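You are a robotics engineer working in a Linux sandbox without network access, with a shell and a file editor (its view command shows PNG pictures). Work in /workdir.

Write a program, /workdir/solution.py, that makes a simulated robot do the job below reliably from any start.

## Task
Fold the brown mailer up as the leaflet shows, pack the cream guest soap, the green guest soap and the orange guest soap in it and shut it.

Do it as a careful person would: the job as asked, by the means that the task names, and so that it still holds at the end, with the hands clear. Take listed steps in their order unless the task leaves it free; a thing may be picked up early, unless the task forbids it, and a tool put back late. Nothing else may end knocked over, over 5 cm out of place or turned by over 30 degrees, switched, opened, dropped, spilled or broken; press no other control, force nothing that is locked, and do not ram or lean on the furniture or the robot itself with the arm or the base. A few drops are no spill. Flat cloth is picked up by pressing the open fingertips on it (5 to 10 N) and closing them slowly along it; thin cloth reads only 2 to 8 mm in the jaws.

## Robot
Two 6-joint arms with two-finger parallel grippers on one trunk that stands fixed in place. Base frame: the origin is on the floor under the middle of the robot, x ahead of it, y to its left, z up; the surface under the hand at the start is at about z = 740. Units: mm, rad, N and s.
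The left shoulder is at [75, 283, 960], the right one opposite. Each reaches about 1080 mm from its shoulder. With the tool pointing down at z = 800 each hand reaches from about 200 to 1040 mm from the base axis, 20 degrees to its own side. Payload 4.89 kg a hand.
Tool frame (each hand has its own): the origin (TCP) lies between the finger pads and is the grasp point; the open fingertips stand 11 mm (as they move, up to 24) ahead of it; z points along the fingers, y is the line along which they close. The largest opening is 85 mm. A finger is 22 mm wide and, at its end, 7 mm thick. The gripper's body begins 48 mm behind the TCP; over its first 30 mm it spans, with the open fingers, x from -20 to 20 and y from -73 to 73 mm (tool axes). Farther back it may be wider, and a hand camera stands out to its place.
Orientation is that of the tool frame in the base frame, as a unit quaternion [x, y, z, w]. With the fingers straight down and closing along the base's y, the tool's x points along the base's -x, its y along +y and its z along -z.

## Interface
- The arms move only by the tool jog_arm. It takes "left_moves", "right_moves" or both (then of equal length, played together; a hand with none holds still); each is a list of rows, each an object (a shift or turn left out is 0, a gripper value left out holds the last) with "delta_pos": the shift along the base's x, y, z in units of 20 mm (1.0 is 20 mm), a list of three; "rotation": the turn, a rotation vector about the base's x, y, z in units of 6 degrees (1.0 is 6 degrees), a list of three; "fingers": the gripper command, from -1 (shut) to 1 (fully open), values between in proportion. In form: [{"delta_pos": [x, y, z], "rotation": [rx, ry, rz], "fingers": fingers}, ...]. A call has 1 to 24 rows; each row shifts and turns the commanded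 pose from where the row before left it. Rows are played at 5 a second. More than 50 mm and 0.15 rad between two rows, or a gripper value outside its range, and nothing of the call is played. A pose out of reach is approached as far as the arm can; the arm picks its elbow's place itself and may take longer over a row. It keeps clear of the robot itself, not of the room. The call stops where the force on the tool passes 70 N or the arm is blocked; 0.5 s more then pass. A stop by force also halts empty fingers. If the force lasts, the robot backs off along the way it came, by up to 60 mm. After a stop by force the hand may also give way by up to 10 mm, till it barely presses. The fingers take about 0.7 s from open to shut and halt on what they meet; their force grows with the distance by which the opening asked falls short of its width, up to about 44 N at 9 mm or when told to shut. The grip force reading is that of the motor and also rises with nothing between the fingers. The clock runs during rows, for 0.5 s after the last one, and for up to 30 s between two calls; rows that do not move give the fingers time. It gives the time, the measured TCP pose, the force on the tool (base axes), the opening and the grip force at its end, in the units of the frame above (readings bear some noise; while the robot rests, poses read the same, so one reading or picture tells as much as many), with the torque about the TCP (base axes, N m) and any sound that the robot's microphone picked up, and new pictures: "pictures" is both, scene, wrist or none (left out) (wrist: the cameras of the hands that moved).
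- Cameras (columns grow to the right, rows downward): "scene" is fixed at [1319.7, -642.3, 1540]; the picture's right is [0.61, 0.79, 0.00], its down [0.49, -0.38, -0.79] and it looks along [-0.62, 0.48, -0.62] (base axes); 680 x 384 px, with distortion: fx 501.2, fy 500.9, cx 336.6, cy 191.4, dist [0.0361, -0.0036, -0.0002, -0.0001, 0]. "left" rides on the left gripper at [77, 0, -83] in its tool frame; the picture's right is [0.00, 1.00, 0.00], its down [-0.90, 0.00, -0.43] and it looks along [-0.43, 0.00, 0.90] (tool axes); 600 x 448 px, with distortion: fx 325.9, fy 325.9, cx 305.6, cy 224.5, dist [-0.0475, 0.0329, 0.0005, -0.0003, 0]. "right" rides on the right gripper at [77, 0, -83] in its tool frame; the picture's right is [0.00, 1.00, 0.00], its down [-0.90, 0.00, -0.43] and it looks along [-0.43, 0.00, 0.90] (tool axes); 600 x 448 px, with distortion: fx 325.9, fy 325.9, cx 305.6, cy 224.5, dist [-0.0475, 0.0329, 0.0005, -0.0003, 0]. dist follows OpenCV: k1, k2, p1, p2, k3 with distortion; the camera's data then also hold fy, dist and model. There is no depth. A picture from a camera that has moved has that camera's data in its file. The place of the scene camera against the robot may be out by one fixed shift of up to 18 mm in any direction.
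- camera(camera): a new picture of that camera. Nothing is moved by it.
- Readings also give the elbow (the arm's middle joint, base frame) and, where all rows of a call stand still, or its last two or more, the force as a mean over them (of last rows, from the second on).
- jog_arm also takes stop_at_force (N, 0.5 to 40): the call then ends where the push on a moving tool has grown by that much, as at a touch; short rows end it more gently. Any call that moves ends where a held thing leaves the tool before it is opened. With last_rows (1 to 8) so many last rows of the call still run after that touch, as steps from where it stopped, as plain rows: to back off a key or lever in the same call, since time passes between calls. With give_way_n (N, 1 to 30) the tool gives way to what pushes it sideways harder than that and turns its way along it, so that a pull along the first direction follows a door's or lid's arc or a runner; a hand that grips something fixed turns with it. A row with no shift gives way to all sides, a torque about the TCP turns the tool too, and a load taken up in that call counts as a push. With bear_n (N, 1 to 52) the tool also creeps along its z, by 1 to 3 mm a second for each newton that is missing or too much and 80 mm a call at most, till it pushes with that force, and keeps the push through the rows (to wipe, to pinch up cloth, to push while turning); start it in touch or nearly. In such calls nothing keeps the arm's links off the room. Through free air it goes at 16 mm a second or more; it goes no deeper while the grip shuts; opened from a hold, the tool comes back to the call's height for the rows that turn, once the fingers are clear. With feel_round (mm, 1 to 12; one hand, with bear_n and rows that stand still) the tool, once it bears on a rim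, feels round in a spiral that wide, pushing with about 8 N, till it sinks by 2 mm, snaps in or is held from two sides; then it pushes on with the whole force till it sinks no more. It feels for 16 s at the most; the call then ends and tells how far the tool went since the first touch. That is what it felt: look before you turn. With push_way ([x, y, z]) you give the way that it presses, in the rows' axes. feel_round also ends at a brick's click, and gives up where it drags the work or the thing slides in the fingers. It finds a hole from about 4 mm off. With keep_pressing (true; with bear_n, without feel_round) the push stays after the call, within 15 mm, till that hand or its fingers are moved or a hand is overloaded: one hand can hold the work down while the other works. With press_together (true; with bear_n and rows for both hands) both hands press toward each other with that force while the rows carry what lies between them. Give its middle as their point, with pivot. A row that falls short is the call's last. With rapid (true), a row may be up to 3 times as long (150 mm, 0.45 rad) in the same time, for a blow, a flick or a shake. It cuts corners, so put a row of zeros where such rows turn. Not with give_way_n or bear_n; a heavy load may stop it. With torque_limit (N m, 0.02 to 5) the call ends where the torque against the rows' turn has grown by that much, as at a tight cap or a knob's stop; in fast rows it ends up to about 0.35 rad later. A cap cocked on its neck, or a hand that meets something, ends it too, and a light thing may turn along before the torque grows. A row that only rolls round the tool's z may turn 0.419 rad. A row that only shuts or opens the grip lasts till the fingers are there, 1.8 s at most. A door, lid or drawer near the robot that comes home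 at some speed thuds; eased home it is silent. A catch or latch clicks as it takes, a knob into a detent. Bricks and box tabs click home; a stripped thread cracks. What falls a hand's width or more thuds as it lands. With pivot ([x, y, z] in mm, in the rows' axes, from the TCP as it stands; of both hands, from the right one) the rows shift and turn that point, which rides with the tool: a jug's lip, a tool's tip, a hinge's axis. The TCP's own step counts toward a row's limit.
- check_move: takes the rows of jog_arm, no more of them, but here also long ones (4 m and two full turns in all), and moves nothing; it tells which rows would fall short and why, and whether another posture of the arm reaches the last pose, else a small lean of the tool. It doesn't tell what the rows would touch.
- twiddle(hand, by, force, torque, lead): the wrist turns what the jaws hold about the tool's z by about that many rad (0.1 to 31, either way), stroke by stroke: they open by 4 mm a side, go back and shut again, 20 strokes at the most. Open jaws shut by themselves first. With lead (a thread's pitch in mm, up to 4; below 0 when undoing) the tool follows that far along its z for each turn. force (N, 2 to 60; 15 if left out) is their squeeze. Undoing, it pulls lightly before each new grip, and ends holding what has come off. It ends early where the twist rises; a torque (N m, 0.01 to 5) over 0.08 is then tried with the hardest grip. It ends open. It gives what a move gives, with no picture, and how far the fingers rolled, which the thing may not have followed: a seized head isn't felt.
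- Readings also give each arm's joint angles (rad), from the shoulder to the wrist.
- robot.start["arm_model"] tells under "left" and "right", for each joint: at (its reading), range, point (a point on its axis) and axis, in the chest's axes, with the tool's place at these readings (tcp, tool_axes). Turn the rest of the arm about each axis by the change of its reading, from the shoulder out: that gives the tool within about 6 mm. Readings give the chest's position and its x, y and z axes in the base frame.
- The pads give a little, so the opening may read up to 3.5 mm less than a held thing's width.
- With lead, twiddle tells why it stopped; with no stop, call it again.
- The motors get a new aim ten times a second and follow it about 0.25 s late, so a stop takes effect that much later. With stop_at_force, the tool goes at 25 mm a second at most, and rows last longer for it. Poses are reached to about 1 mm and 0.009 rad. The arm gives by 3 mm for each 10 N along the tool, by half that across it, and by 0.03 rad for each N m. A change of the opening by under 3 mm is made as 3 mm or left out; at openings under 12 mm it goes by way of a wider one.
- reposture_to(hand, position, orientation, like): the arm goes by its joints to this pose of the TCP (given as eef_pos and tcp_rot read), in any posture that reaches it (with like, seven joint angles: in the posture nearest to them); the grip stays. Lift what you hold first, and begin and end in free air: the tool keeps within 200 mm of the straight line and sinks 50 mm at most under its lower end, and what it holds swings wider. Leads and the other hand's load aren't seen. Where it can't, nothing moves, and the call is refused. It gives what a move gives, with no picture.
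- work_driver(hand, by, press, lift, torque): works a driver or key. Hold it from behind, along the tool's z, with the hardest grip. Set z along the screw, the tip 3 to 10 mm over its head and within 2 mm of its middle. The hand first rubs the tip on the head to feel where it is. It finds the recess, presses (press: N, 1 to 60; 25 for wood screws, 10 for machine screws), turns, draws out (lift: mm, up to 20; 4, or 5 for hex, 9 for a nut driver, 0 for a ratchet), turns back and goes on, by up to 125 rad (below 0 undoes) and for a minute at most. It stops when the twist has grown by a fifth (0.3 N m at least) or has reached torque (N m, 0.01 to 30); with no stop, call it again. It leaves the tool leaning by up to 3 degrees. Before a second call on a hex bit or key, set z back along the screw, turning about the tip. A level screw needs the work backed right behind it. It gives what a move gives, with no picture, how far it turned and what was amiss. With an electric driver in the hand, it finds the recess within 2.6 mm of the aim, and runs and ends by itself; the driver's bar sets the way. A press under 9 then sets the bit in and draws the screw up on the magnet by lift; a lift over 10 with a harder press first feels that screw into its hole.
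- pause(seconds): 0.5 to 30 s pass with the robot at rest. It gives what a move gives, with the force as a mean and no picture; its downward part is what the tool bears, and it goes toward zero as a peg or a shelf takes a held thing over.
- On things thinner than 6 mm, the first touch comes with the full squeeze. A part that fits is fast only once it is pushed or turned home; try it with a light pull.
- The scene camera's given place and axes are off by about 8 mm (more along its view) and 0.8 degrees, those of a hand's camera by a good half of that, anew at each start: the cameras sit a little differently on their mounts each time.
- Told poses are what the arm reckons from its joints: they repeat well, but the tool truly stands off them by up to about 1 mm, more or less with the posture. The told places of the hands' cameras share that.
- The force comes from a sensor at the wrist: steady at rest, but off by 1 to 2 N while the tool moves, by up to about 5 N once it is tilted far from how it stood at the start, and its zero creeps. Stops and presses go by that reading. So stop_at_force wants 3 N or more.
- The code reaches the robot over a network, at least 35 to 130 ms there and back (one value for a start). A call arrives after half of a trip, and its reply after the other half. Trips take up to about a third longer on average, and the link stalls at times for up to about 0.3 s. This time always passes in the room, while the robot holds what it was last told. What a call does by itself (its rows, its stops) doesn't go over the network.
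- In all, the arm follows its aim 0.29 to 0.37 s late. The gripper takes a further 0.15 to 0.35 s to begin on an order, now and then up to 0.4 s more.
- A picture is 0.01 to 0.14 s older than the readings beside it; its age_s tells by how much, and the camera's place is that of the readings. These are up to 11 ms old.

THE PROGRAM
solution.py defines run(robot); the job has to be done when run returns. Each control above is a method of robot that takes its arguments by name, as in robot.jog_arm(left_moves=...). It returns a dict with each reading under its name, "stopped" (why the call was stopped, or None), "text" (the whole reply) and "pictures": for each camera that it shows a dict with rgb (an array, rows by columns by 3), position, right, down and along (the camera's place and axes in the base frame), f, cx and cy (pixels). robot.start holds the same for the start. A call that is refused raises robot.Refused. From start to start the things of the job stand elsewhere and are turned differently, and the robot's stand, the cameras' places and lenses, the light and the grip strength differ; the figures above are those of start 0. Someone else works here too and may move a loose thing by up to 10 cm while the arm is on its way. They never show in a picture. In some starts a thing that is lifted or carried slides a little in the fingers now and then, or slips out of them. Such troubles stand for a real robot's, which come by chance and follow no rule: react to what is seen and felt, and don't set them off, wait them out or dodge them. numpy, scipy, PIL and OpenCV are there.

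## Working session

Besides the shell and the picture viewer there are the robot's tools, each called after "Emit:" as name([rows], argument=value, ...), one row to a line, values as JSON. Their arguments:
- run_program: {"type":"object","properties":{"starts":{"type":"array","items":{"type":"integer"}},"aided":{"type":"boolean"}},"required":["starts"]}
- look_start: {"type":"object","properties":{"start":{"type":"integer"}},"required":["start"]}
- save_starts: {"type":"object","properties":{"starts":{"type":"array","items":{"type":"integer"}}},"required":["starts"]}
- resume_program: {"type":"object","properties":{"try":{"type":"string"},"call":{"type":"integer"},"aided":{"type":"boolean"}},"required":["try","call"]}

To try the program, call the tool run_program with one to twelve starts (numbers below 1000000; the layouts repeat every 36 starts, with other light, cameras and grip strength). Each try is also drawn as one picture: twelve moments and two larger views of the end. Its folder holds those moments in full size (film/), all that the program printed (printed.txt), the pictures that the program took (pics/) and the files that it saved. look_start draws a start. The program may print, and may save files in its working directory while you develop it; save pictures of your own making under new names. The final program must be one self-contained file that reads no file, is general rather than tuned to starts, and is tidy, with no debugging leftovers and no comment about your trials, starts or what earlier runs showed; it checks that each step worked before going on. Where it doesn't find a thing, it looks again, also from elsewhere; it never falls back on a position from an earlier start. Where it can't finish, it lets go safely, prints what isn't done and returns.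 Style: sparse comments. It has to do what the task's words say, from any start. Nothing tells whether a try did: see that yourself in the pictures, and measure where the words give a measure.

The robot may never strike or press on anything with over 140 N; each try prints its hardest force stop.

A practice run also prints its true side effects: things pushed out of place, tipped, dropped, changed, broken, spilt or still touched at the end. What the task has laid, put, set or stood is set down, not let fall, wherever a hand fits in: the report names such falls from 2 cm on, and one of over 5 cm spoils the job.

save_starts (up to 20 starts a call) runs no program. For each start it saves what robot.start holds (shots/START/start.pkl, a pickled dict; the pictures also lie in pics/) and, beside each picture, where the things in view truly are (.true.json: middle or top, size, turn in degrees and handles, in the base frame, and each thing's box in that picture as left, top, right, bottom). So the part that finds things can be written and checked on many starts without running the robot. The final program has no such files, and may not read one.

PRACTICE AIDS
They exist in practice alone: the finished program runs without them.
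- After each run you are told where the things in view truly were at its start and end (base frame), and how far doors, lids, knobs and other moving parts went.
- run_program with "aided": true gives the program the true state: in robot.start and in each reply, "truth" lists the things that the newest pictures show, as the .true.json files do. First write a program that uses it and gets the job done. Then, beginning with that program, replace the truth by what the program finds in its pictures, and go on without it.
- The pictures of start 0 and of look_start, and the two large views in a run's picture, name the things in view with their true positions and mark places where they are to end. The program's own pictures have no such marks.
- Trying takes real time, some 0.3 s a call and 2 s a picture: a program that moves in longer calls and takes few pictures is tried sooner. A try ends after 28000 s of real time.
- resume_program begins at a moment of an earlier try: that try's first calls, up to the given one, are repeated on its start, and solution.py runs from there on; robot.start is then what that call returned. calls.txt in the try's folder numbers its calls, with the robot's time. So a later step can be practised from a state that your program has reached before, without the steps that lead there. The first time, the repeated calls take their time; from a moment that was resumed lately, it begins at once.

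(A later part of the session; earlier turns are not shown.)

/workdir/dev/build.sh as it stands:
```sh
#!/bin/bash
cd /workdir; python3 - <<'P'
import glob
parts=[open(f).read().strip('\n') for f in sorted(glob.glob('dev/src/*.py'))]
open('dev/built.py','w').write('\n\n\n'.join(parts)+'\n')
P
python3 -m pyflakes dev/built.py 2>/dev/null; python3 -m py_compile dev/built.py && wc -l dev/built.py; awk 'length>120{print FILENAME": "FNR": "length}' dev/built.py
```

Emit:
run_program(starts=[100,101,102,103,104,106,86,78,73,77,85,94], aided=true)

```text
start 100: the program ran to its end; ended at 930 s after 374 calls; force stops 0; side effects: none; picture: runs/069_start100/film.png
truly, at the start (base frame, mm): brown mailer middle [790.0, -260.0, 741.0], turned 90.0 degrees; cream guest soap middle [746.0, 133.0, 755.0], turned -79.0 degrees; brown mailer inside top [786.0, -260.0, 743.0], turned 90.0 degrees; green guest soap middle [819.0, 144.0, 755.0], turned -84.0 degrees; orange guest soap middle [892.0, 156.0, 755.0], turned -80.0 degrees; brown mailer left back ear middle [708.0, -380.0, 741.0], turned to 0.0 degrees (shut 90.0, open 0.0); brown mailer back wall middle [707.0, -260.0, 741.0], turned to -0.0 degrees (shut 90.0, open 0.0); brown mailer left lid wing middle [624.0, -366.0, 741.0], turned to 0.0 degrees (shut 90.0, open 0.0); brown mailer left outer wall middle [790.0, -385.0, 741.0], turned to -0.0 degrees (shut 90.0, open 0.0); brown mailer lid middle [625.0, -260.0, 741.0], turned to -0.0 degrees (shut 90.0, open 0.0); brown mailer left wall top middle [790.0, -415.0, 741.0], turned to 0.0 degrees (shut 90.0, open 0.0); brown mailer left inner wall middle [790.0, -444.0, 741.0], turned to 0.0 degrees (shut 90.0, open 0.0); brown mailer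 left front ear middle [872.0, -380.0, 741.0], turned to -0.0 degrees (shut 90.0, open 0.0); brown mailer tuck flap middle [548.0, -260.0, 741.0], turned to -0.0 degrees (shut 90.0, open 0.0); brown mailer front wall middle [873.0, -260.0, 741.0], turned to 0.0 degrees (shut 90.0, open 0.0); brown mailer right back ear middle [708.0, -141.0, 741.0], turned to 0.0 degrees (shut 90.0, open 0.0)
truly, at the end (base frame, mm): brown mailer middle [523.0, -4.0, 741.0], turned 88.0 degrees; cream guest soap middle [521.0, -56.0, 754.0], turned 179.0 degrees; brown mailer inside top [519.0, -4.0, 743.0], turned 88.0 degrees; green guest soap middle [524.0, 48.0, 754.0], turned 178.0 degrees; orange guest soap middle [520.0, -3.0, 754.0], turned -179.0 degrees; brown mailer left wall top middle [521.0, -99.0, 794.0], turned to 93.9 degrees (shut 90.0, open 0.0); brown mailer left outer wall middle [521.0, -103.0, 768.0], turned to 89.5 degrees (shut 90.0, open 0.0); brown mailer left lid wing middle [521.0, -92.0, 773.0], turned to 88.8 degrees (shut 90.0, open 0.0); brown mailer left inner wall middle [521.0, -96.0, 768.0], turned to 85.3 degrees (shut 90.0, open 0.0); brown mailer lid middle [523.0, -4.0, 792.0], turned to 91.5 degrees (shut 90.0, open 0.0)
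truly, parts that move: brown mailer left back ear turns from 90 (shut) to 0 (open) degrees: 0 at the start, -32.3 to 152.6 on the way, 89.5 at the end; brown mailer back wall turns from 90 (shut) to 0 (open) degrees: -0 at the start, -0.1 to 149.2 on the way, 90.9 at the end; brown mailer left lid wing turns from 90 (shut) to 0 (open) degrees: 0 at the start, -0.8 to 147.2 on the way, 88.8 at the end; brown mailer left outer wall turns from 90 (shut) to 0 (open) degrees: -0 at the start, -0.1 to 90.7 on the way, 89.5 at the end; brown mailer lid turns from 90 (shut) to 0 (open) degrees: -0 at the start, -1.9 to 91.5 on the way, 91.5 at the end; brown mailer left wall top turns from 90 (shut) to 0 (open) degrees: 0 at the start, -2.1 to 94.2 on the way, 93.9 at the end; brown mailer left inner wall turns from 90 (shut) to 0 (open) degrees: 0 at the start, 0 to 109.1 on the way, 85.3 at the end; brown mailer left front ear turns from 90 (shut) to 0 (open) degrees: -0 at the start, -26.2 to 145.7 on the way, 89.5 at the end
DONE

start 101: the program ran to its end; ended at 727 s after 293 calls; force stops 0; side effects: none; picture: runs/069_start101/film.png
truly, at the start (base frame, mm): brown mailer middle [790.0, -60.0, 741.0], turned 90.0 degrees; cream guest soap middle [661.0, 299.0, 755.0], turned -111.0 degrees; brown mailer inside top [786.0, -60.0, 743.0], turned 90.0 degrees; green guest soap middle [730.0, 270.0, 755.0], turned -116.0 degrees; orange guest soap middle [798.0, 242.0, 755.0], turned -112.0 degrees; brown mailer left lid wing middle [624.0, -166.0, 741.0], turned to 0.0 degrees (shut 90.0, open 0.0); brown mailer tuck flap middle [548.0, -60.0, 741.0], turned to -0.0 degrees (shut 90.0, open 0.0); brown mailer lid middle [626.0,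 -60.0, 741.0], turned to -0.0 degrees (shut 90.0, open 0.0); brown mailer left back ear middle [708.0, -180.0, 741.0], turned to 0.0 degrees (shut 90.0, open 0.0); brown mailer back wall middle [707.0, -60.0, 741.0], turned to -0.0 degrees (shut 90.0, open 0.0); mailer leaflet middle [540.0, -490.0, 873.0], turned 90.0 degrees; brown mailer right lid wing middle [624.0, 46.0, 741.0], turned to 0.0 degrees (shut 90.0, open 0.0); brown mailer left outer wall middle [790.0, -185.0, 741.0], turned to -0.0 degrees (shut 90.0, open 0.0); brown mailer left wall top middle [790.0, -215.0, 741.0], turned to 0.0 degrees (shut 90.0, open 0.0); brown mailer left inner wall middle [790.0, -244.0, 741.0], turned to 0.0 degrees (shut 90.0, open 0.0); guest soap tray middle [730.0, 270.0, 746.0], turned -113.0 degrees
truly, at the end (base frame, mm): brown mailer middle [419.0, -17.0, 741.0], turned 92.0 degrees; cream guest soap middle [416.0, -69.0, 754.0], turned -177.0 degrees; brown mailer inside top [415.0, -17.0, 743.0], turned 92.0 degrees; green guest soap middle [730.0, 270.0, 755.0], turned -116.0 degrees; orange guest soap middle [798.0, 242.0, 755.0], turned -112.0 degrees; brown mailer tuck flap middle [368.0, -19.0, 925.0], turned to 29.2 degrees (shut 90.0, open 0.0); brown mailer lid middle [360.0, -19.0, 849.0], turned to -1.3 degrees (shut 90.0, open 0.0); brown mailer left lid wing middle [364.0, -125.0, 851.0], turned to 0.0 degrees (shut 90.0, open 0.0); brown mailer front wall middle [475.0, -15.0, 768.0], turned to 89.5 degrees (shut 90.0, open 0.0); brown mailer right lid wing middle [355.0, 87.0, 851.0], turned to -0.6 degrees (shut 90.0, open 0.0); brown mailer left wall top middle [422.0, -112.0, 795.0], turned to 80.8 degrees (shut 90.0, open 0.0); brown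 mailer right wall top middle [415.0, 78.0, 795.0], turned to 81.1 degrees (shut 90.0, open 0.0); brown mailer left front ear middle [454.0, -111.0, 767.0], turned to 89.5 degrees (shut 90.0, open 0.0); mailer leaflet middle [540.0, -490.0, 873.0], turned 90.0 degrees; brown mailer right front ear middle [447.0, 80.0, 767.0], turned to 89.5 degrees (shut 90.0, open 0.0); brown mailer left inner wall middle [422.0, -108.0, 770.0], turned to 98.3 degrees (shut 90.0, open 0.0)
truly, parts that move: brown mailer left lid wing turns from 90 (shut) to 0 (open) degrees: 0 at the start, 0 to 0.1 on the way, 0 at the end; brown mailer tuck flap turns from 90 (shut) to 0 (open) degrees: -0 at the start, -0 to 90.2 on the way, 29.2 at the end; brown mailer lid turns from 90 (shut) to 0 (open) degrees: -0 at the start, -1.3 to 8.2 on the way, -1.3 at the end; brown mailer left back ear turns from 90 (shut) to 0 (open) degrees: 0 at the start, -11.9 to 154.6 on the way, 89.5 at the end; brown mailer back wall turns from 90 (shut) to 0 (open) degrees: -0 at the start, -0.1 to 147.9 on the way, 89.3 at the end; brown mailer right lid wing turns from 90 (shut) to 0 (open) degrees: 0 at the start, -11 to 1.2 on the way, -0.6 at the end; brown mailer left outer wall turns from 90 (shut) to 0 (open) degrees: -0 at the start, -0.1 to 90.1 on the way, 89.5 at the end; brown mailer left wall top turns from 90 (shut) to 0 (open) degrees: 0 at the start, -2.4 to 85.5 on the way, 80.8 at the end
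TROUBLE packing the cream soap the cream soap is not to be seen

start 102: the program ran to its end; ended at 513 s after 207 calls; force stops 1, the hardest at 71 N; side effects: none; picture: runs/069_start102/film.png
truly, at the start (base frame, mm): brown mailer middle [890.0, -210.0, 741.0], turned 90.0 degrees; cream guest soap middle [836.0, 92.0, 755.0], turned -25.0 degrees; brown mailer inside top [886.0, -210.0, 743.0], turned 90.0 degrees; green guest soap middle [869.0, 158.0, 755.0], turned -30.0 degrees; orange guest soap middle [903.0, 224.0, 755.0], turned -26.0 degrees; brown mailer tuck flap middle [648.0, -210.0, 741.0], turned to -0.0 degrees (shut 90.0, open 0.0); brown mailer left lid wing middle [724.0, -316.0, 741.0], turned to 0.0 degrees (shut 90.0, open 0.0); brown mailer lid middle [725.0, -210.0, 741.0], turned to -0.0 degrees (shut 90.0, open 0.0); guest soap tray middle [869.0, 158.0, 746.0], turned -27.0 degrees; brown mailer right lid wing middle [724.0, -104.0, 741.0], turned to 0.0 degrees (shut 90.0, open 0.0); brown mailer left back ear middle [808.0, -330.0, 741.0], turned to 0.0 degrees (shut 90.0, open 0.0); brown mailer back wall middle [807.0, -210.0, 741.0], turned to -0.0 degrees (shut 90.0, open 0.0); brown mailer right back ear middle [808.0, -91.0, 741.0], turned to 0.0 degrees (shut 90.0, open 0.0); mailer leaflet middle [612.0, -649.0, 873.0], turned 87.0 degrees
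truly, at the end (base frame, mm): brown mailer middle [634.0, -181.0, 741.0], turned 87.0 degrees; cream guest soap middle [836.0, 92.0, 755.0], turned -25.0 degrees; brown mailer inside top [630.0, -181.0, 743.0], turned 87.0 degrees; green guest soap middle [869.0, 158.0, 755.0], turned -30.0 degrees; orange guest soap middle [903.0, 224.0, 755.0], turned -26.0 degrees; mailer leaflet middle [612.0, -649.0, 873.0], turned 87.0 degrees; brown mailer left lid wing middle [504.0, -281.0, 827.0], turned to 0.0 degrees (shut 90.0, open 0.0); brown mailer tuck flap middle [471.0, -173.0, 891.0], turned to 27.5 degrees (shut 90.0, open 0.0); brown mailer left back ear middle [556.0, -297.0, 761.0], turned to 0.3 degrees (shut 90.0, open 0.0); brown mailer left inner wall middle [625.0, -365.0, 742.0], turned to 0.1 degrees (shut 90.0, open 0.0); brown mailer left wall top middle [626.0, -336.0, 742.0], turned to 0.1 degrees (shut 90.0, open 0.0); brown mailer lid middle [510.0, -175.0, 826.0], turned to 0.3 degrees (shut 90.0, open 0.0); brown mailer left outer wall middle [628.0, -306.0, 742.0], turned to 0.2 degrees (shut 90.0, open 0.0)
truly, parts that move: brown mailer tuck flap turns from 90 (shut) to 0 (open) degrees: -0 at the start, -0 to 90.7 on the way, 27.5 at the end; brown mailer left lid wing turns from 90 (shut) to 0 (open) degrees: 0 at the start, 0 to 0.1 on the way, 0 at the end; brown mailer lid turns from 90 (shut) to 0 (open) degrees: -0 at the start, -0 to 12.9 on the way, 0.3 at the end; brown mailer right lid wing turns from 90 (shut) to 0 (open) degrees: 0 at the start, -13.4 to 1.1 on the way, -0.7 at the end; brown mailer left back ear turns from 90 (shut) to 0 (open) degrees: 0 at the start, 0 to 0.4 on the way, 0.3 at the end; brown mailer back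 wall turns from 90 (shut) to 0 (open) degrees: -0 at the start, -0.1 to 101.5 on the way, 51 at the end; brown mailer right back ear turns from 90 (shut) to 0 (open) degrees: 0 at the start, 0 to 0.8 on the way, 0.6 at the end; brown mailer right outer wall turns from 90 (shut) to 0 (open) degrees: -0 at the start, -0 to 1.4 on the way, 0.4 at the end
TROUBLE raising the front wall it did not come out right in four attempts

start 103: the program ran to its end; ended at 966 s after 386 calls; force stops 0; side effects: none; picture: runs/069_start103/film.png
truly, at the start (base frame, mm): brown mailer middle [840.0, -110.0, 741.0], turned 90.0 degrees; cream guest soap middle [681.0, 353.0, 755.0], turned -139.0 degrees; brown mailer inside top [836.0, -110.0, 743.0], turned 90.0 degrees; green guest soap middle [728.0, 296.0, 755.0], turned -144.0 degrees; orange guest soap middle [775.0, 239.0, 755.0], turned -140.0 degrees; guest soap tray middle [728.0, 296.0, 746.0], turned -141.0 degrees; brown mailer tuck flap middle [598.0, -110.0, 741.0], turned to -0.0 degrees (shut 90.0, open 0.0); brown mailer lid middle [676.0, -110.0, 741.0], turned to -0.0 degrees (shut 90.0, open 0.0); brown mailer left lid wing middle [674.0, -216.0, 741.0], turned to 0.0 degrees (shut 90.0, open 0.0); brown mailer right lid wing middle [674.0, -4.0, 741.0], turned to 0.0 degrees (shut 90.0, open 0.0); brown mailer back wall middle [757.0, -110.0, 741.0], turned to -0.0 degrees (shut 90.0, open 0.0); brown mailer left back ear middle [758.0, -230.0, 741.0], turned to 0.0 degrees (shut 90.0, open 0.0); brown mailer right back ear middle [758.0, 9.0, 741.0], turned to 0.0 degrees (shut 90.0, open 0.0); brown mailer right inner wall middle [840.0, 74.0, 741.0], turned to 0.0 degrees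 (shut 90.0, open 0.0); brown mailer left outer wall middle [840.0, -235.0, 741.0], turned to -0.0 degrees (shut 90.0, open 0.0); brown mailer left wall top middle [840.0, -265.0, 741.0], turned to 0.0 degrees (shut 90.0, open 0.0)
truly, at the end (base frame, mm): brown mailer middle [466.0, 4.0, 741.0], turned 91.0 degrees; cream guest soap middle [465.0, -48.0, 754.0], turned -178.0 degrees; brown mailer inside top [462.0, 4.0, 743.0], turned 91.0 degrees; green guest soap middle [463.0, 55.0, 754.0], turned -179.0 degrees; orange guest soap middle [465.0, 2.0, 754.0], turned -176.0 degrees; mailer leaflet middle [538.0, -547.0, 873.0], turned 90.0 degrees; brown mailer left wall top middle [468.0, -91.0, 794.0], turned to 92.8 degrees (shut 90.0, open 0.0); brown mailer left outer wall middle [468.0, -95.0, 768.0], turned to 89.5 degrees (shut 90.0, open 0.0); brown mailer left lid wing middle [468.0, -84.0, 773.0], turned to 88.8 degrees (shut 90.0, open 0.0); brown mailer left inner wall middle [468.0, -88.0, 768.0], turned to 86.4 degrees (shut 90.0, open 0.0); brown mailer lid middle [465.0, 4.0, 792.0], turned to 91.5 degrees (shut 90.0, open 0.0); guest soap tray middle [728.0, 296.0, 746.0], turned -141.0 degrees
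truly, parts that move: brown mailer tuck flap turns from 90 (shut) to 0 (open) degrees: -0 at the start, -0 to 110.1 on the way, 88 at the end; brown mailer lid turns from 90 (shut) to 0 (open) degrees: -0 at the start, -1.4 to 91.5 on the way, 91.5 at the end; brown mailer left lid wing turns from 90 (shut) to 0 (open) degrees: 0 at the start, -1.5 to 148.3 on the way, 88.8 at the end; brown mailer right lid wing turns from 90 (shut) to 0 (open) degrees: 0 at the start, -13.4 to 148 on the way, 88.8 at the end; brown mailer back wall turns from 90 (shut) to 0 (open) degrees: -0 at the start, -0.1 to 148.1 on the way, 90.9 at the end; brown mailer left back ear turns from 90 (shut) to 0 (open) degrees: 0 at the start, -27.8 to 150.7 on the way, 89.5 at the end; brown mailer right back ear turns from 90 (shut) to 0 (open) degrees: 0 at the start, -27.8 to 152.2 on the way, 89.5 at the end; brown mailer right inner wall turns from 90 (shut) to 0 (open) degrees: 0 at the start, 0 to 108.4 on the way, 95.3 at the end
DONE

start 104: the program ran to its end; ended at 926 s after 372 calls; force stops 0; side effects: none; picture: runs/069_start104/film.png
truly, at the start (base frame, mm): brown mailer middle [840.0, -210.0, 741.0], turned 90.0 degrees; cream guest soap middle [695.0, 147.0, 755.0], turned -70.0 degrees; brown mailer inside top [836.0, -210.0, 743.0], turned 90.0 degrees; green guest soap middle [765.0, 170.0, 755.0], turned -75.0 degrees; orange guest soap middle [835.0, 194.0, 755.0], turned -71.0 degrees; brown mailer tuck flap middle [598.0, -210.0, 741.0], turned to -0.0 degrees (shut 90.0, open 0.0); brown mailer lid middle [675.0, -210.0, 741.0], turned to -0.0 degrees (shut 90.0, open 0.0); brown mailer left lid wing middle [674.0, -316.0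, 741.0], turned to 0.0 degrees (shut 90.0, open 0.0); brown mailer right lid wing middle [674.0, -104.0, 741.0], turned to 0.0 degrees (shut 90.0, open 0.0); brown mailer back wall middle [757.0, -210.0, 741.0], turned to -0.0 degrees (shut 90.0, open 0.0); brown mailer left back ear middle [758.0, -330.0, 741.0], turned to 0.0 degrees (shut 90.0, open 0.0); guest soap tray middle [765.0, 170.0, 746.0], turned -72.0 degrees; brown mailer right back ear middle [758.0, -91.0, 741.0], turned to 0.0 degrees (shut 90.0, open 0.0); brown mailer left outer wall middle [840.0, -335.0, 741.0], turned to -0.0 degrees (shut 90.0, open 0.0); brown mailer left wall top middle [840.0, -365.0, 741.0], turned to 0.0 degrees (shut 90.0, open 0.0); brown mailer right outer wall middle [840.0, -85.0, 741.0], turned to -0.0 degrees (shut 90.0, open 0.0)
truly, at the end (base frame, mm): brown mailer middle [530.0, -8.0, 741.0], turned 90.0 degrees; cream guest soap middle [528.0, -59.0, 754.0], turned -179.0 degrees; brown mailer inside top [526.0, -8.0, 743.0], turned 90.0 degrees; green guest soap middle [526.0, 44.0, 754.0], turned -179.0 degrees; orange guest soap middle [527.0, -8.0, 754.0], turned -180.0 degrees; brown mailer left wall top middle [531.0, -103.0, 794.0], turned to 91.3 degrees (shut 90.0, open 0.0); brown mailer left outer wall middle [531.0, -106.0, 768.0], turned to 89.5 degrees (shut 90.0, open 0.0); brown mailer left lid wing middle [531.0, -95.0, 773.0], turned to 88.8 degrees (shut 90.0, open 0.0); brown mailer left inner wall middle [531.0, -99.0, 768.0], turned to 88.0 degrees (shut 90.0, open 0.0); mailer leaflet middle [590.0, -640.0, 873.0], turned 90.0 degrees; brown mailer lid middle [530.0, -8.0, 792.0], turned to 91.4 degrees (shut 90.0, open 0.0)
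truly, parts that move: brown mailer tuck flap turns from 90 (shut) to 0 (open) degrees: -0 at the start, -0 to 114.3 on the way, 88.1 at the end; brown mailer lid turns from 90 (shut) to 0 (open) degrees: -0 at the start, -2 to 91.4 on the way, 91.4 at the end; brown mailer left lid wing turns from 90 (shut) to 0 (open) degrees: 0 at the start, -1.5 to 150.6 on the way, 88.8 at the end; brown mailer right lid wing turns from 90 (shut) to 0 (open) degrees: 0 at the start, -16.3 to 147.4 on the way, 88.8 at the end; brown mailer back wall turns from 90 (shut) to 0 (open) degrees: -0 at the start, -0.1 to 148 on the way, 91 at the end; brown mailer left back ear turns from 90 (shut) to 0 (open) degrees: 0 at the start, -27.8 to 158.6 on the way, 89.5 at the end; brown mailer right back ear turns from 90 (shut) to 0 (open) degrees: 0 at the start, -27.8 to 151 on the way, 89.5 at the end; brown mailer left outer wall turns from 90 (shut) to 0 (open) degrees: -0 at the start, -0.1 to 90.5 on the way, 89.5 at the end
DONE

start 106: the program ran to its end; ended at 978 s after 400 calls; force stops 1, the hardest at 70 N; side effects: none; picture: runs/069_start106/film.png
truly, at the start (base frame, mm): brown mailer middle [890.0, -110.0, 741.0], turned 90.0 degrees; cream guest soap middle [945.0, 216.0, 755.0], turned 25.0 degrees; brown mailer inside top [886.0, -110.0, 743.0], turned 90.0 degrees; green guest soap middle [916.0, 284.0, 755.0], turned 20.0 degrees; orange guest soap middle [887.0, 352.0, 755.0], turned 24.0 degrees; brown mailer tuck flap middle [648.0, -110.0, 741.0], turned to -0.0 degrees (shut 90.0, open 0.0); brown mailer left lid wing middle [724.0, -216.0, 741.0], turned to 0.0 degrees (shut 90.0, open 0.0); brown mailer lid middle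 [726.0, -110.0, 741.0], turned to -0.0 degrees (shut 90.0, open 0.0); guest soap tray middle [916.0, 284.0, 746.0], turned 23.0 degrees; mailer leaflet middle [626.0, -548.0, 873.0], turned 93.0 degrees; brown mailer left back ear middle [808.0, -230.0, 741.0], turned to 0.0 degrees (shut 90.0, open 0.0); brown mailer right lid wing middle [724.0, -4.0, 741.0], turned to 0.0 degrees (shut 90.0, open 0.0)
truly, at the end (base frame, mm): brown mailer middle [519.0, 3.0, 741.0], turned 91.0 degrees; cream guest soap middle [518.0, -52.0, 754.0], turned -178.0 degrees; brown mailer inside top [515.0, 3.0, 743.0], turned 91.0 degrees; green guest soap middle [522.0, 56.0, 754.0], turned -180.0 degrees; orange guest soap middle [523.0, 4.0, 754.0], turned -174.0 degrees; brown mailer left wall top middle [521.0, -92.0, 794.0], turned to 92.0 degrees (shut 90.0, open 0.0); mailer leaflet middle [626.0, -548.0, 873.0], turned 93.0 degrees; brown mailer left outer wall middle [521.0, -95.0, 768.0], turned to 89.5 degrees (shut 90.0, open 0.0); brown mailer left lid wing middle [521.0, -84.0, 773.0], turned to 88.8 degrees (shut 90.0, open 0.0); brown mailer left inner wall middle [521.0, -88.0, 768.0], turned to 87.2 degrees (shut 90.0, open 0.0); brown mailer lid middle [519.0, 3.0, 792.0], turned to 91.4 degrees (shut 90.0, open 0.0)
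truly, parts that move: brown mailer tuck flap turns from 90 (shut) to 0 (open) degrees: -0 at the start, -0 to 112.7 on the way, 88.1 at the end; brown mailer left lid wing turns from 90 (shut) to 0 (open) degrees: 0 at the start, -0.8 to 147.9 on the way, 88.8 at the end; brown mailer lid turns from 90 (shut) to 0 (open) degrees: -0 at the start, -1.4 to 91.4 on the way, 91.4 at the end; brown mailer left back ear turns from 90 (shut) to 0 (open) degrees: 0 at the start, -27.6 to 152.6 on the way, 89.5 at the end; brown mailer right lid wing turns from 90 (shut) to 0 (open) degrees: 0 at the start, -12.6 to 144.2 on the way, 88.8 at the end; brown mailer back wall turns from 90 (shut) to 0 (open) degrees: -0 at the start, -0.1 to 147.6 on the way, 91.1 at the end; brown mailer right back ear turns from 90 (shut) to 0 (open) degrees: 0 at the start, -27.6 to 152.6 on the way, 89.5 at the end; brown mailer left outer wall turns from 90 (shut) to 0 (open) degrees: -0 at the start, -0.1 to 90.9 on the way, 89.5 at the end
DONE

start 86: the program ran to its end; ended at 944 s after 376 calls; force stops 0; side effects: none; picture: runs/069_start86/film.png
truly, at the start (base frame, mm): brown mailer middle [790.0, -210.0, 741.0], turned 90.0 degrees; cream guest soap middle [622.0, 70.0, 755.0], turned -27.0 degrees; brown mailer inside top [786.0, -210.0, 743.0], turned 90.0 degrees; green guest soap middle [658.0, 135.0, 755.0], turned -32.0 degrees; orange guest soap middle [694.0, 200.0, 755.0], turned -28.0 degrees; brown mailer left back ear middle [708.0, -330.0, 741.0], turned to 0.0 degrees (shut 90.0, open 0.0); brown mailer back wall middle [707.0, -210.0, 741.0], turned to -0.0 degrees (shut 90.0, open 0.0); brown mailer left outer wall middle [790.0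, -335.0, 741.0], turned to -0.0 degrees (shut 90.0, open 0.0); brown mailer left lid wing middle [624.0, -316.0, 741.0], turned to 0.0 degrees (shut 90.0, open 0.0); brown mailer left wall top middle [790.0, -365.0, 741.0], turned to 0.0 degrees (shut 90.0, open 0.0); brown mailer lid middle [625.0, -210.0, 741.0], turned to -0.0 degrees (shut 90.0, open 0.0); brown mailer left inner wall middle [790.0, -394.0, 741.0], turned to 0.0 degrees (shut 90.0, open 0.0); brown mailer left front ear middle [872.0, -330.0, 741.0], turned to -0.0 degrees (shut 90.0, open 0.0); brown mailer front wall middle [873.0, -210.0, 741.0], turned to 0.0 degrees (shut 90.0, open 0.0); guest soap tray middle [658.0, 135.0, 746.0], turned -29.0 degrees; brown mailer tuck flap middle [548.0, -210.0, 741.0], turned to -0.0 degrees (shut 90.0, open 0.0)
truly, at the end (base frame, mm): brown mailer middle [420.0, 4.0, 741.0], turned 90.0 degrees; cream guest soap middle [417.0, -49.0, 754.0], turned -179.0 degrees; brown mailer inside top [416.0, 4.0, 743.0], turned 90.0 degrees; green guest soap middle [420.0, 55.0, 754.0], turned 179.0 degrees; orange guest soap middle [417.0, 1.0, 754.0], turned -180.0 degrees; brown mailer left wall top middle [420.0, -91.0, 794.0], turned to 93.6 degrees (shut 90.0, open 0.0); brown mailer left outer wall middle [420.0, -94.0, 768.0], turned to 89.5 degrees (shut 90.0, open 0.0); brown mailer left lid wing middle [420.0, -83.0, 773.0], turned to 88.8 degrees (shut 90.0, open 0.0); brown mailer left inner wall middle [420.0, -87.0, 768.0], turned to 85.6 degrees (shut 90.0, open 0.0); mailer leaflet middle [540.0, -640.0, 873.0], turned 90.0 degrees; brown mailer lid middle [420.0, 4.0, 792.0], turned to 91.4 degrees (shut 90.0, open 0.0)
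truly, parts that move: brown mailer left back ear turns from 90 (shut) to 0 (open) degrees: 0 at the start, -28.7 to 153.7 on the way, 89.5 at the end; brown mailer back wall turns from 90 (shut) to 0 (open) degrees: -0 at the start, -0.1 to 148.4 on the way, 91.1 at the end; brown mailer left outer wall turns from 90 (shut) to 0 (open) degrees: -0 at the start, -0.1 to 90.9 on the way, 89.5 at the end; brown mailer left lid wing turns from 90 (shut) to 0 (open) degrees: 0 at the start, -1.5 to 145.9 on the way, 88.8 at the end; brown mailer left wall top turns from 90 (shut) to 0 (open) degrees: 0 at the start, -2.2 to 94 on the way, 93.6 at the end; brown mailer lid turns from 90 (shut) to 0 (open) degrees: -0 at the start, -1.4 to 91.4 on the way, 91.4 at the end; brown mailer left inner wall turns from 90 (shut) to 0 (open) degrees: 0 at the start, 0 to 109 on the way, 85.6 at the end; brown mailer left front ear turns from 90 (shut) to 0 (open) degrees: -0 at the start, -27.9 to 144.4 on the way, 89.5 at the end
DONE

start 78: the program ran to its end; ended at 926 s after 375 calls; force stops 0; side effects: none; picture: runs/069_start78/film.png
truly, at the start (base frame, mm): brown mailer middle [790.0, -210.0, 741.0], turned 90.0 degrees; cream guest soap middle [911.0, 125.0, 755.0], turned 39.0 degrees; brown mailer inside top [786.0, -210.0, 743.0], turned 90.0 degrees; green guest soap middle [867.0, 184.0, 755.0], turned 34.0 degrees; orange guest soap middle [823.0, 243.0, 755.0], turned 38.0 degrees; brown mailer left lid wing middle [624.0, -316.0, 741.0], turned to 0.0 degrees (shut 90.0, open 0.0); brown mailer tuck flap middle [548.0, -210.0, 741.0], turned to -0.0 degrees (shut 90.0, open 0.0); brown mailer lid middle [625.0, -210.0, 741.0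], turned to -0.0 degrees (shut 90.0, open 0.0); brown mailer left back ear middle [708.0, -330.0, 741.0], turned to 0.0 degrees (shut 90.0, open 0.0); brown mailer back wall middle [707.0, -210.0, 741.0], turned to -0.0 degrees (shut 90.0, open 0.0); brown mailer right lid wing middle [624.0, -104.0, 741.0], turned to 0.0 degrees (shut 90.0, open 0.0); brown mailer left outer wall middle [790.0, -335.0, 741.0], turned to -0.0 degrees (shut 90.0, open 0.0); brown mailer left wall top middle [790.0, -365.0, 741.0], turned to 0.0 degrees (shut 90.0, open 0.0); brown mailer right back ear middle [708.0, -91.0, 741.0], turned to 0.0 degrees (shut 90.0, open 0.0); brown mailer left inner wall middle [790.0, -394.0, 741.0], turned to 0.0 degrees (shut 90.0, open 0.0); mailer leaflet middle [540.0, -640.0, 873.0], turned 90.0 degrees
truly, at the end (base frame, mm): brown mailer middle [472.0, -21.0, 741.0], turned 89.0 degrees; cream guest soap middle [467.0, -74.0, 754.0], turned -2.0 degrees; brown mailer inside top [468.0, -21.0, 743.0], turned 89.0 degrees; green guest soap middle [470.0, 32.0, 754.0], turned -1.0 degrees; orange guest soap middle [470.0, -19.0, 754.0], turned -1.0 degrees; brown mailer left wall top middle [470.0, -116.0, 794.0], turned to 91.8 degrees (shut 90.0, open 0.0); brown mailer left outer wall middle [469.0, -119.0, 768.0], turned to 89.5 degrees (shut 90.0, open 0.0); brown mailer left lid wing middle [470.0, -108.0, 773.0], turned to 88.8 degrees (shut 90.0, open 0.0); brown mailer left inner wall middle [470.0, -112.0, 768.0], turned to 87.5 degrees (shut 90.0, open 0.0); mailer leaflet middle [540.0, -640.0, 873.0], turned 90.0 degrees; brown mailer lid middle [471.0, -21.0, 792.0], turned to 91.4 degrees (shut 90.0, open 0.0)
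truly, parts that move: brown mailer left lid wing turns from 90 (shut) to 0 (open) degrees: 0 at the start, -1.2 to 150.5 on the way, 88.8 at the end; brown mailer tuck flap turns from 90 (shut) to 0 (open) degrees: -0 at the start, -0 to 113.7 on the way, 88.1 at the end; brown mailer lid turns from 90 (shut) to 0 (open) degrees: -0 at the start, -1.9 to 91.4 on the way, 91.4 at the end; brown mailer left back ear turns from 90 (shut) to 0 (open) degrees: 0 at the start, -26.6 to 155.3 on the way, 89.5 at the end; brown mailer back wall turns from 90 (shut) to 0 (open) degrees: -0 at the start, -0.1 to 147.2 on the way, 91 at the end; brown mailer right lid wing turns from 90 (shut) to 0 (open) degrees: 0 at the start, -14.4 to 146.8 on the way, 88.8 at the end; brown mailer left outer wall turns from 90 (shut) to 0 (open) degrees: -0 at the start, -0 to 90.7 on the way, 89.5 at the end; brown mailer left wall top turns from 90 (shut) to 0 (open) degrees: 0 at the start, -2.2 to 93.5 on the way, 91.8 at the end
DONE

start 73: the program ran to its end; ended at 978 s after 400 calls; force stops 0; side effects: none; picture: runs/069_start73/film.png
truly, at the start (base frame, mm): brown mailer middle [740.0, -60.0, 741.0], turned 90.0 degrees; cream guest soap middle [869.0, 247.0, 755.0], turned 45.0 degrees; brown mailer inside top [736.0, -60.0, 743.0], turned 90.0 degrees; green guest soap middle [819.0, 301.0, 755.0], turned 40.0 degrees; orange guest soap middle [769.0, 355.0, 755.0], turned 44.0 degrees; brown mailer left lid wing middle [574.0, -166.0, 741.0], turned to 0.0 degrees (shut 90.0, open 0.0); brown mailer left back ear middle [658.0, -180.0, 741.0], turned to 0.0 degrees (shut 90.0, open 0.0); brown mailer lid middle [576.0, -60.0, 741.0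], turned to -0.0 degrees (shut 90.0, open 0.0); brown mailer back wall middle [657.0, -60.0, 741.0], turned to -0.0 degrees (shut 90.0, open 0.0); brown mailer tuck flap middle [498.0, -60.0, 741.0], turned to -0.0 degrees (shut 90.0, open 0.0); brown mailer left outer wall middle [740.0, -185.0, 741.0], turned to -0.0 degrees (shut 90.0, open 0.0); brown mailer left wall top middle [740.0, -215.0, 741.0], turned to 0.0 degrees (shut 90.0, open 0.0); brown mailer left inner wall middle [740.0, -244.0, 741.0], turned to 0.0 degrees (shut 90.0, open 0.0); brown mailer right lid wing middle [574.0, 46.0, 741.0], turned to 0.0 degrees (shut 90.0, open 0.0); brown mailer right back ear middle [658.0, 60.0, 741.0], turned to 0.0 degrees (shut 90.0, open 0.0); brown mailer left front ear middle [822.0, -180.0, 741.0], turned to -0.0 degrees (shut 90.0, open 0.0)
truly, at the end (base frame, mm): brown mailer middle [402.0, 45.0, 741.0], turned 87.0 degrees; cream guest soap middle [396.0, -6.0, 754.0], turned -2.0 degrees; brown mailer inside top [398.0, 45.0, 743.0], turned 87.0 degrees; green guest soap middle [403.0, 101.0, 754.0], turned -4.0 degrees; orange guest soap middle [401.0, 49.0, 754.0], turned -5.0 degrees; mailer leaflet middle [428.0, -489.0, 873.0], turned 89.0 degrees; brown mailer left wall top middle [398.0, -50.0, 794.0], turned to 91.8 degrees (shut 90.0, open 0.0); brown mailer left outer wall middle [397.0, -54.0, 768.0], turned to 89.5 degrees (shut 90.0, open 0.0); brown mailer left lid wing middle [398.0, -43.0, 773.0], turned to 88.8 degrees (shut 90.0, open 0.0); brown mailer left inner wall middle [398.0, -47.0, 768.0], turned to 87.4 degrees (shut 90.0, open 0.0); brown mailer lid middle [401.0, 45.0, 792.0], turned to 91.5 degrees (shut 90.0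, open 0.0)
truly, parts that move: brown mailer left lid wing turns from 90 (shut) to 0 (open) degrees: 0 at the start, -1.2 to 146.1 on the way, 88.8 at the end; brown mailer left back ear turns from 90 (shut) to 0 (open) degrees: 0 at the start, -26.9 to 153.6 on the way, 89.5 at the end; brown mailer lid turns from 90 (shut) to 0 (open) degrees: -0 at the start, -1.9 to 91.5 on the way, 91.5 at the end; brown mailer back wall turns from 90 (shut) to 0 (open) degrees: -0 at the start, -0.1 to 147.3 on the way, 90.9 at the end; brown mailer tuck flap turns from 90 (shut) to 0 (open) degrees: -0 at the start, -0 to 111.3 on the way, 88 at the end; brown mailer left outer wall turns from 90 (shut) to 0 (open) degrees: -0 at the start, -0.1 to 90.6 on the way, 89.5 at the end; brown mailer left wall top turns from 90 (shut) to 0 (open) degrees: 0 at the start, -2 to 93.5 on the way, 91.8 at the end; brown mailer left inner wall turns from 90 (shut) to 0 (open) degrees: 0 at the start, 0 to 109.1 on the way, 87.4 at the end
DONE

start 77: the program ran to its end; ended at 999 s after 396 calls; force stops 0; side effects: none; picture: runs/069_start77/film.png
truly, at the start (base frame, mm): brown mailer middle [740.0, -60.0, 741.0], turned 90.0 degrees; cream guest soap middle [680.0, 243.0, 755.0], turned -1.0 degrees; brown mailer inside top [736.0, -60.0, 743.0], turned 90.0 degrees; green guest soap middle [685.0, 317.0, 755.0], turned -6.0 degrees; orange guest soap middle [689.0, 391.0, 755.0], turned -2.0 degrees; guest soap tray middle [685.0, 317.0, 746.0], turned -3.0 degrees; brown mailer lid middle [576.0, -60.0, 741.0], turned to -0.0 degrees (shut 90.0, open 0.0); brown mailer left lid wing middle [574.0, -166.0, 741.0], turned to 0.0 degrees (shut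 90.0, open 0.0); brown mailer tuck flap middle [498.0, -60.0, 741.0], turned to -0.0 degrees (shut 90.0, open 0.0); brown mailer back wall middle [657.0, -60.0, 741.0], turned to -0.0 degrees (shut 90.0, open 0.0); brown mailer left back ear middle [658.0, -180.0, 741.0], turned to 0.0 degrees (shut 90.0, open 0.0); brown mailer right lid wing middle [574.0, 46.0, 741.0], turned to 0.0 degrees (shut 90.0, open 0.0); brown mailer right back ear middle [658.0, 60.0, 741.0], turned to 0.0 degrees (shut 90.0, open 0.0); brown mailer left outer wall middle [740.0, -185.0, 741.0], turned to -0.0 degrees (shut 90.0, open 0.0); brown mailer left wall top middle [740.0, -215.0, 741.0], turned to 0.0 degrees (shut 90.0, open 0.0); brown mailer left inner wall middle [740.0, -244.0, 741.0], turned to 0.0 degrees (shut 90.0, open 0.0)
truly, at the end (base frame, mm): brown mailer middle [427.0, 55.0, 741.0], turned 88.0 degrees; cream guest soap middle [424.0, 1.0, 754.0], turned 177.0 degrees; brown mailer inside top [423.0, 55.0, 743.0], turned 88.0 degrees; green guest soap middle [432.0, 108.0, 754.0], turned 177.0 degrees; orange guest soap middle [430.0, 56.0, 754.0], turned 177.0 degrees; mailer leaflet middle [465.0, -491.0, 873.0], turned 92.0 degrees; brown mailer left wall top middle [423.0, -40.0, 795.0], turned to 90.0 degrees (shut 90.0, open 0.0); brown mailer left outer wall middle [423.0, -44.0, 768.0], turned to 89.5 degrees (shut 90.0, open 0.0); brown mailer left lid wing middle [423.0, -33.0, 773.0], turned to 88.8 degrees (shut 90.0, open 0.0); brown mailer left inner wall middle [423.0, -37.0, 768.0], turned to 89.2 degrees (shut 90.0, open 0.0); guest soap tray middle [685.0, 317.0, 746.0], turned -3.0 degrees; brown mailer lid middle [426.0, 55.0, 792.0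], turned to 91.4 degrees (shut 90.0, open 0.0)
truly, parts that move: brown mailer lid turns from 90 (shut) to 0 (open) degrees: -0 at the start, -1.5 to 91.4 on the way, 91.4 at the end; brown mailer left lid wing turns from 90 (shut) to 0 (open) degrees: 0 at the start, -1.5 to 148.1 on the way, 88.8 at the end; brown mailer tuck flap turns from 90 (shut) to 0 (open) degrees: -0 at the start, -0 to 110.6 on the way, 88.1 at the end; brown mailer back wall turns from 90 (shut) to 0 (open) degrees: -0 at the start, -0.1 to 147.2 on the way, 91 at the end; brown mailer left back ear turns from 90 (shut) to 0 (open) degrees: 0 at the start, -26.5 to 155.1 on the way, 89.5 at the end; brown mailer right lid wing turns from 90 (shut) to 0 (open) degrees: 0 at the start, -13.5 to 140.9 on the way, 88.8 at the end; brown mailer right back ear turns from 90 (shut) to 0 (open) degrees: 0 at the start, -26.5 to 150.8 on the way, 89.5 at the end; brown mailer left outer wall turns from 90 (shut) to 0 (open) degrees: -0 at the start, -0.1 to 90.5 on the way, 89.5 at the end
DONE

start 85: the program ran to its end; ended at 1082 s after 442 calls; force stops 0; side effects: none; picture: runs/069_start85/film.png
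truly, at the start (base frame, mm): brown mailer middle [740.0, -110.0, 741.0], turned 90.0 degrees; cream guest soap middle [709.0, 342.0, 755.0], turned -132.0 degrees; brown mailer inside top [736.0, -110.0, 743.0], turned 90.0 degrees; green guest soap middle [762.0, 291.0, 755.0], turned -137.0 degrees; orange guest soap middle [815.0, 239.0, 755.0], turned -133.0 degrees; brown mailer left lid wing middle [574.0, -216.0, 741.0], turned to 0.0 degrees (shut 90.0, open 0.0); brown mailer tuck flap middle [498.0, -110.0, 741.0], turned to -0.0 degrees (shut 90.0, open 0.0); brown mailer lid middle [576.0, -110.0, 741.0], turned to -0.0 degrees (shut 90.0, open 0.0); brown mailer left back ear middle [658.0, -230.0, 741.0], turned to 0.0 degrees (shut 90.0, open 0.0); brown mailer back wall middle [657.0, -110.0, 741.0], turned to -0.0 degrees (shut 90.0, open 0.0); guest soap tray middle [762.0, 291.0, 746.0], turned -134.0 degrees; brown mailer right lid wing middle [574.0, -4.0, 741.0], turned to 0.0 degrees (shut 90.0, open 0.0); brown mailer left outer wall middle [740.0, -235.0, 741.0], turned to -0.0 degrees (shut 90.0, open 0.0); brown mailer right back ear middle [658.0, 10.0, 741.0], turned to 0.0 degrees (shut 90.0, open 0.0); brown mailer left wall top middle [740.0, -265.0, 741.0], turned to 0.0 degrees (shut 90.0, open 0.0); brown mailer left inner wall middle [740.0, -294.0, 741.0], turned to 0.0 degrees (shut 90.0, open 0.0)
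truly, at the end (base frame, mm): brown mailer middle [427.0, 8.0, 741.0], turned 91.0 degrees; cream guest soap middle [425.0, -48.0, 754.0], turned -176.0 degrees; brown mailer inside top [423.0, 8.0, 743.0], turned 91.0 degrees; green guest soap middle [422.0, 64.0, 754.0], turned -177.0 degrees; orange guest soap middle [426.0, 6.0, 754.0], turned -178.0 degrees; mailer leaflet middle [441.0, -547.0, 873.0], turned 94.0 degrees; brown mailer left wall top middle [429.0, -87.0, 794.0], turned to 91.6 degrees (shut 90.0, open 0.0); brown mailer left outer wall middle [429.0, -90.0, 768.0], turned to 89.5 degrees (shut 90.0, open 0.0); brown mailer left lid wing middle [429.0, -79.0, 773.0], turned to 88.8 degrees (shut 90.0, open 0.0); brown mailer left inner wall middle [429.0, -83.0, 768.0], turned to 87.6 degrees (shut 90.0, open 0.0); brown mailer lid middle [426.0, 8.0, 792.0], turned to 91.5 degrees (shut 90.0, open 0.0)
truly, parts that move: brown mailer left lid wing turns from 90 (shut) to 0 (open) degrees: 0 at the start, -1.5 to 151.8 on the way, 88.8 at the end; brown mailer tuck flap turns from 90 (shut) to 0 (open) degrees: -0 at the start, -0 to 117.8 on the way, 88 at the end; brown mailer lid turns from 90 (shut) to 0 (open) degrees: -0 at the start, -2.2 to 91.5 on the way, 91.5 at the end; brown mailer left back ear turns from 90 (shut) to 0 (open) degrees: 0 at the start, -7.1 to 159.8 on the way, 89.5 at the end; brown mailer back wall turns from 90 (shut) to 0 (open) degrees: -0 at the start, -0.1 to 144.9 on the way, 90.9 at the end; brown mailer right lid wing turns from 90 (shut) to 0 (open) degrees: 0 at the start, -12.7 to 147.1 on the way, 88.8 at the end; brown mailer left outer wall turns from 90 (shut) to 0 (open) degrees: -0 at the start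, -0.1 to 91.6 on the way, 89.5 at the end; brown mailer right back ear turns from 90 (shut) to 0 (open) degrees: 0 at the start, -20.2 to 158.9 on the way, 89.5 at the end
DONE

start 94: the program ran to its end; ended at 981 s after 397 calls; force stops 0; side effects: none; picture: runs/069_start94/film.png
truly, at the start (base frame, mm): brown mailer middle [740.0, -60.0, 741.0], turned 90.0 degrees; cream guest soap middle [708.0, 251.0, 755.0], turned -21.0 degrees; brown mailer inside top [736.0, -60.0, 743.0], turned 90.0 degrees; green guest soap middle [737.0, 319.0, 755.0], turned -26.0 degrees; orange guest soap middle [766.0, 387.0, 755.0], turned -22.0 degrees; brown mailer left lid wing middle [574.0, -166.0, 741.0], turned to 0.0 degrees (shut 90.0, open 0.0); guest soap tray middle [737.0, 319.0, 746.0], turned -23.0 degrees; brown mailer lid middle [576.0, -60.0, 741.0], turned to -0.0 degrees (shut 90.0, open 0.0); brown mailer tuck flap middle [498.0, -60.0, 741.0], turned to -0.0 degrees (shut 90.0, open 0.0); brown mailer left back ear middle [658.0, -180.0, 741.0], turned to 0.0 degrees (shut 90.0, open 0.0); brown mailer back wall middle [657.0, -60.0, 741.0], turned to -0.0 degrees (shut 90.0, open 0.0); brown mailer right lid wing middle [574.0, 46.0, 741.0], turned to 0.0 degrees (shut 90.0, open 0.0); brown mailer left outer wall middle [740.0, -185.0, 741.0], turned to -0.0 degrees (shut 90.0, open 0.0); brown mailer left wall top middle [740.0, -215.0, 741.0], turned to 0.0 degrees (shut 90.0, open 0.0); brown mailer left inner wall middle [740.0, -244.0, 741.0], turned to 0.0 degrees (shut 90.0, open 0.0); brown mailer right back ear middle [658.0, 60.0, 741.0], turned to 0.0 degrees (shut 90.0, open 0.0)
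truly, at the end (base frame, mm): brown mailer middle [430.0, 45.0, 741.0], turned 89.0 degrees; cream guest soap middle [428.0, -9.0, 754.0], turned 177.0 degrees; brown mailer inside top [426.0, 45.0, 743.0], turned 89.0 degrees; green guest soap middle [431.0, 101.0, 754.0], turned 180.0 degrees; orange guest soap middle [432.0, 46.0, 754.0], turned 179.0 degrees; mailer leaflet middle [469.0, -492.0, 873.0], turned 90.0 degrees; brown mailer left wall top middle [429.0, -50.0, 794.0], turned to 91.1 degrees (shut 90.0, open 0.0); brown mailer left outer wall middle [429.0, -53.0, 768.0], turned to 89.5 degrees (shut 90.0, open 0.0); brown mailer left lid wing middle [429.0, -42.0, 773.0], turned to 88.8 degrees (shut 90.0, open 0.0); brown mailer left inner wall middle [429.0, -46.0, 768.0], turned to 88.1 degrees (shut 90.0, open 0.0); guest soap tray middle [737.0, 318.0, 746.0], turned -23.0 degrees; brown mailer lid middle [429.0, 45.0, 792.0], turned to 91.3 degrees (shut 90.0, open 0.0)
truly, parts that move: brown mailer left lid wing turns from 90 (shut) to 0 (open) degrees: 0 at the start, -1.5 to 149.4 on the way, 88.8 at the end; brown mailer lid turns from 90 (shut) to 0 (open) degrees: -0 at the start, -1.4 to 91.3 on the way, 91.3 at the end; brown mailer tuck flap turns from 90 (shut) to 0 (open) degrees: -0 at the start, -0 to 123.7 on the way, 88.2 at the end; brown mailer left back ear turns from 90 (shut) to 0 (open) degrees: 0 at the start, -25.2 to 154.5 on the way, 89.5 at the end; brown mailer back wall turns from 90 (shut) to 0 (open) degrees: -0 at the start, -0.1 to 146.8 on the way, 91.1 at the end; brown mailer right lid wing turns from 90 (shut) to 0 (open) degrees: 0 at the start, -13.5 to 144.1 on the way, 88.8 at the end; brown mailer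 left outer wall turns from 90 (shut) to 0 (open) degrees: -0 at the start, -0.1 to 90.6 on the way, 89.5 at the end; brown mailer left wall top turns from 90 (shut) to 0 (open) degrees: 0 at the start, -2.4 to 92.8 on the way, 91.1 at the end
DONE
```

```bash
cd /workdir; tail -16 runs/069_start101/log.txt | cut -c1-150; echo; cut -c1-170 runs/069_start102/log.txt; for r in runs/069_*; do grep -HE 'SHORT|BLOCKED|False' $r/log.txt | cut -c6-150 | head -4; done
```

```text
  #261 True moved [ 1.2 -1.6  0. ] err [-0.9  1.5 -0. ] back=89(+1) front=90(+2) |  
fold_side[1] -> True #261 t=660
make_room[] -> True #261 t=660
  #263 True moved [ 0.9 -1.5  0. ] err [-0.1  1.7  0.1] |  
  cream 70 -0.14 [-67.8  60.6  -0.1] err [-312.1 -256.3  -67. ] z=755 tilt=0
  cream 240 0.59 [253.  306.9  63.9] err [-0.7  1.9 -3. ] z=755 tilt=0
  cream 130 0.72 [253.  306.9  67.9] err [-0.7  1.9  1. ] z=755 tilt=0
  #281 True moved [ 0.1 -1.7 -0.1] err [-0.3  1.5  0.2] |  
  cream 70 0.23 [ -5.9 -49.8  -0.2] err [-1.3  3.5 -1. ] z=754 tilt=0
  cream 240 0.26 [ -8.4 136.    9.8] err [-10.8 189.    9. ] z=754 tilt=0
  cream 240 0.34 [246.8 292.2  -2.2] err [238.3 354.9  -3. ] z=754 tilt=0
  cream 240 0.05 [19.3 -6.2 -2.2] err [22.2 48.  -3. ] z=754 tilt=0
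  cream 240 0.29 [ -9.4 -50.1  -2.2] err [-4.8  3.  -3. ] z=754 tilt=0
  cream 240 0.26 [  0.6 135.6  15.8] err [ -1.8 189.   15. ] z=754 tilt=0
  cream 240 0.40 [  6.3  34.8 -92.2] err [ 7.7 88.5 87. ] z=754 tilt=0
TROUBLE packing the cream soap the cream soap is not to be seen

TAG 1798412434_9630_462
  #9 True moved [ 2.6 -0.2  0.4] err [-1.9  0.2  0.1] |  [-0.9 -1.   4.2 -0.1 -0.1 -0.5]
  #12 True moved [ 1.9 -0.2 -0.1] err [-3.2  1.   0.1] |  
survey[] -> True #12 t=20
  #15 True moved [ 3.2 -1.  -0.1] err [-2.9  0.5  0. ] |  
  #20 True moved [ 2.9 -0.5 -0. ] err [-2.6  0.1  0. ] |  
   STOP 33 stopped in row 4 (right hand): the force on the tool passed its limit at 71 N (the readings are from after the stop) (hand on the other arm); the comm
  #48 True moved [13.2 -2.1 -1. ] err [-2.   1.3  0.9] flap=50(+1) |  [ 2.1 -2.   5.3 -0.2  0.3 -0.5]
bring_blank[] -> True #48 t=101
  #66 True moved [ 4.  -0.3  0.1] err [-1.   0.8  0.5] back=53(-0) lid=1(+1) flap=27(+1) |  
raise_back_wall[] -> True #67 t=156
  #101 True moved [-1.  -1.8 -2.5] err [-1.3  0.5  0.1] back=52(+1) lid=1(-1) flap=27(+2) front=0(+66) |  
raise_front_wall[] -> False #102 t=245
  #136 True moved [ 2.3 -0.5 -0.1] err [-1.2  1.  -0.2] back=51(+2) lid=0(-2) flap=27(+2) front=0(+4) |  
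raise_front_wall[] -> False #137 t=335
  #171 True moved [ 3.2  0.  -0.8] err [-1.9  0.2  0.4] back=51(+1) lid=0(-2) flap=27(+2) front=0(+4) |  
raise_front_wall[] -> False #172 t=424
  #206 True moved [ 2.9 -0.2 -0.4] err [-1.7  0.1  0.2] back=51(+1) lid=0(-1) flap=28(+2) front=0(+67) |  
raise_front_wall[] -> False #207 t=513
TROUBLE raising the front wall it did not come out right in four attempts
069_start102/log.txt:raise_front_wall[] -> False #102 t=245
069_start102/log.txt:raise_front_wall[] -> False #137 t=335
069_start102/log.txt:raise_front_wall[] -> False #172 t=424
069_start102/log.txt:raise_front_wall[] -> False #207 t=513
069_start73/log.txt:   SHORT 279 left  row 20 (row 20: joint 3 at its end (1 is at the shoulder); short by 6.0 mm and 0.07 rad)
069_start78/log.txt:   SHORT 275 left  row 20 (row 20: joint 3 at its end (1 is at the shoulder); short by 5.0 mm and 0.07 rad)
069_start85/log.txt:fold_side[-1] -> False #191 t=476
069_start85/log.txt:fold_side[-1] -> False #209 t=512
069_start85/log.txt:fold_side[-1] -> False #227 t=550
```

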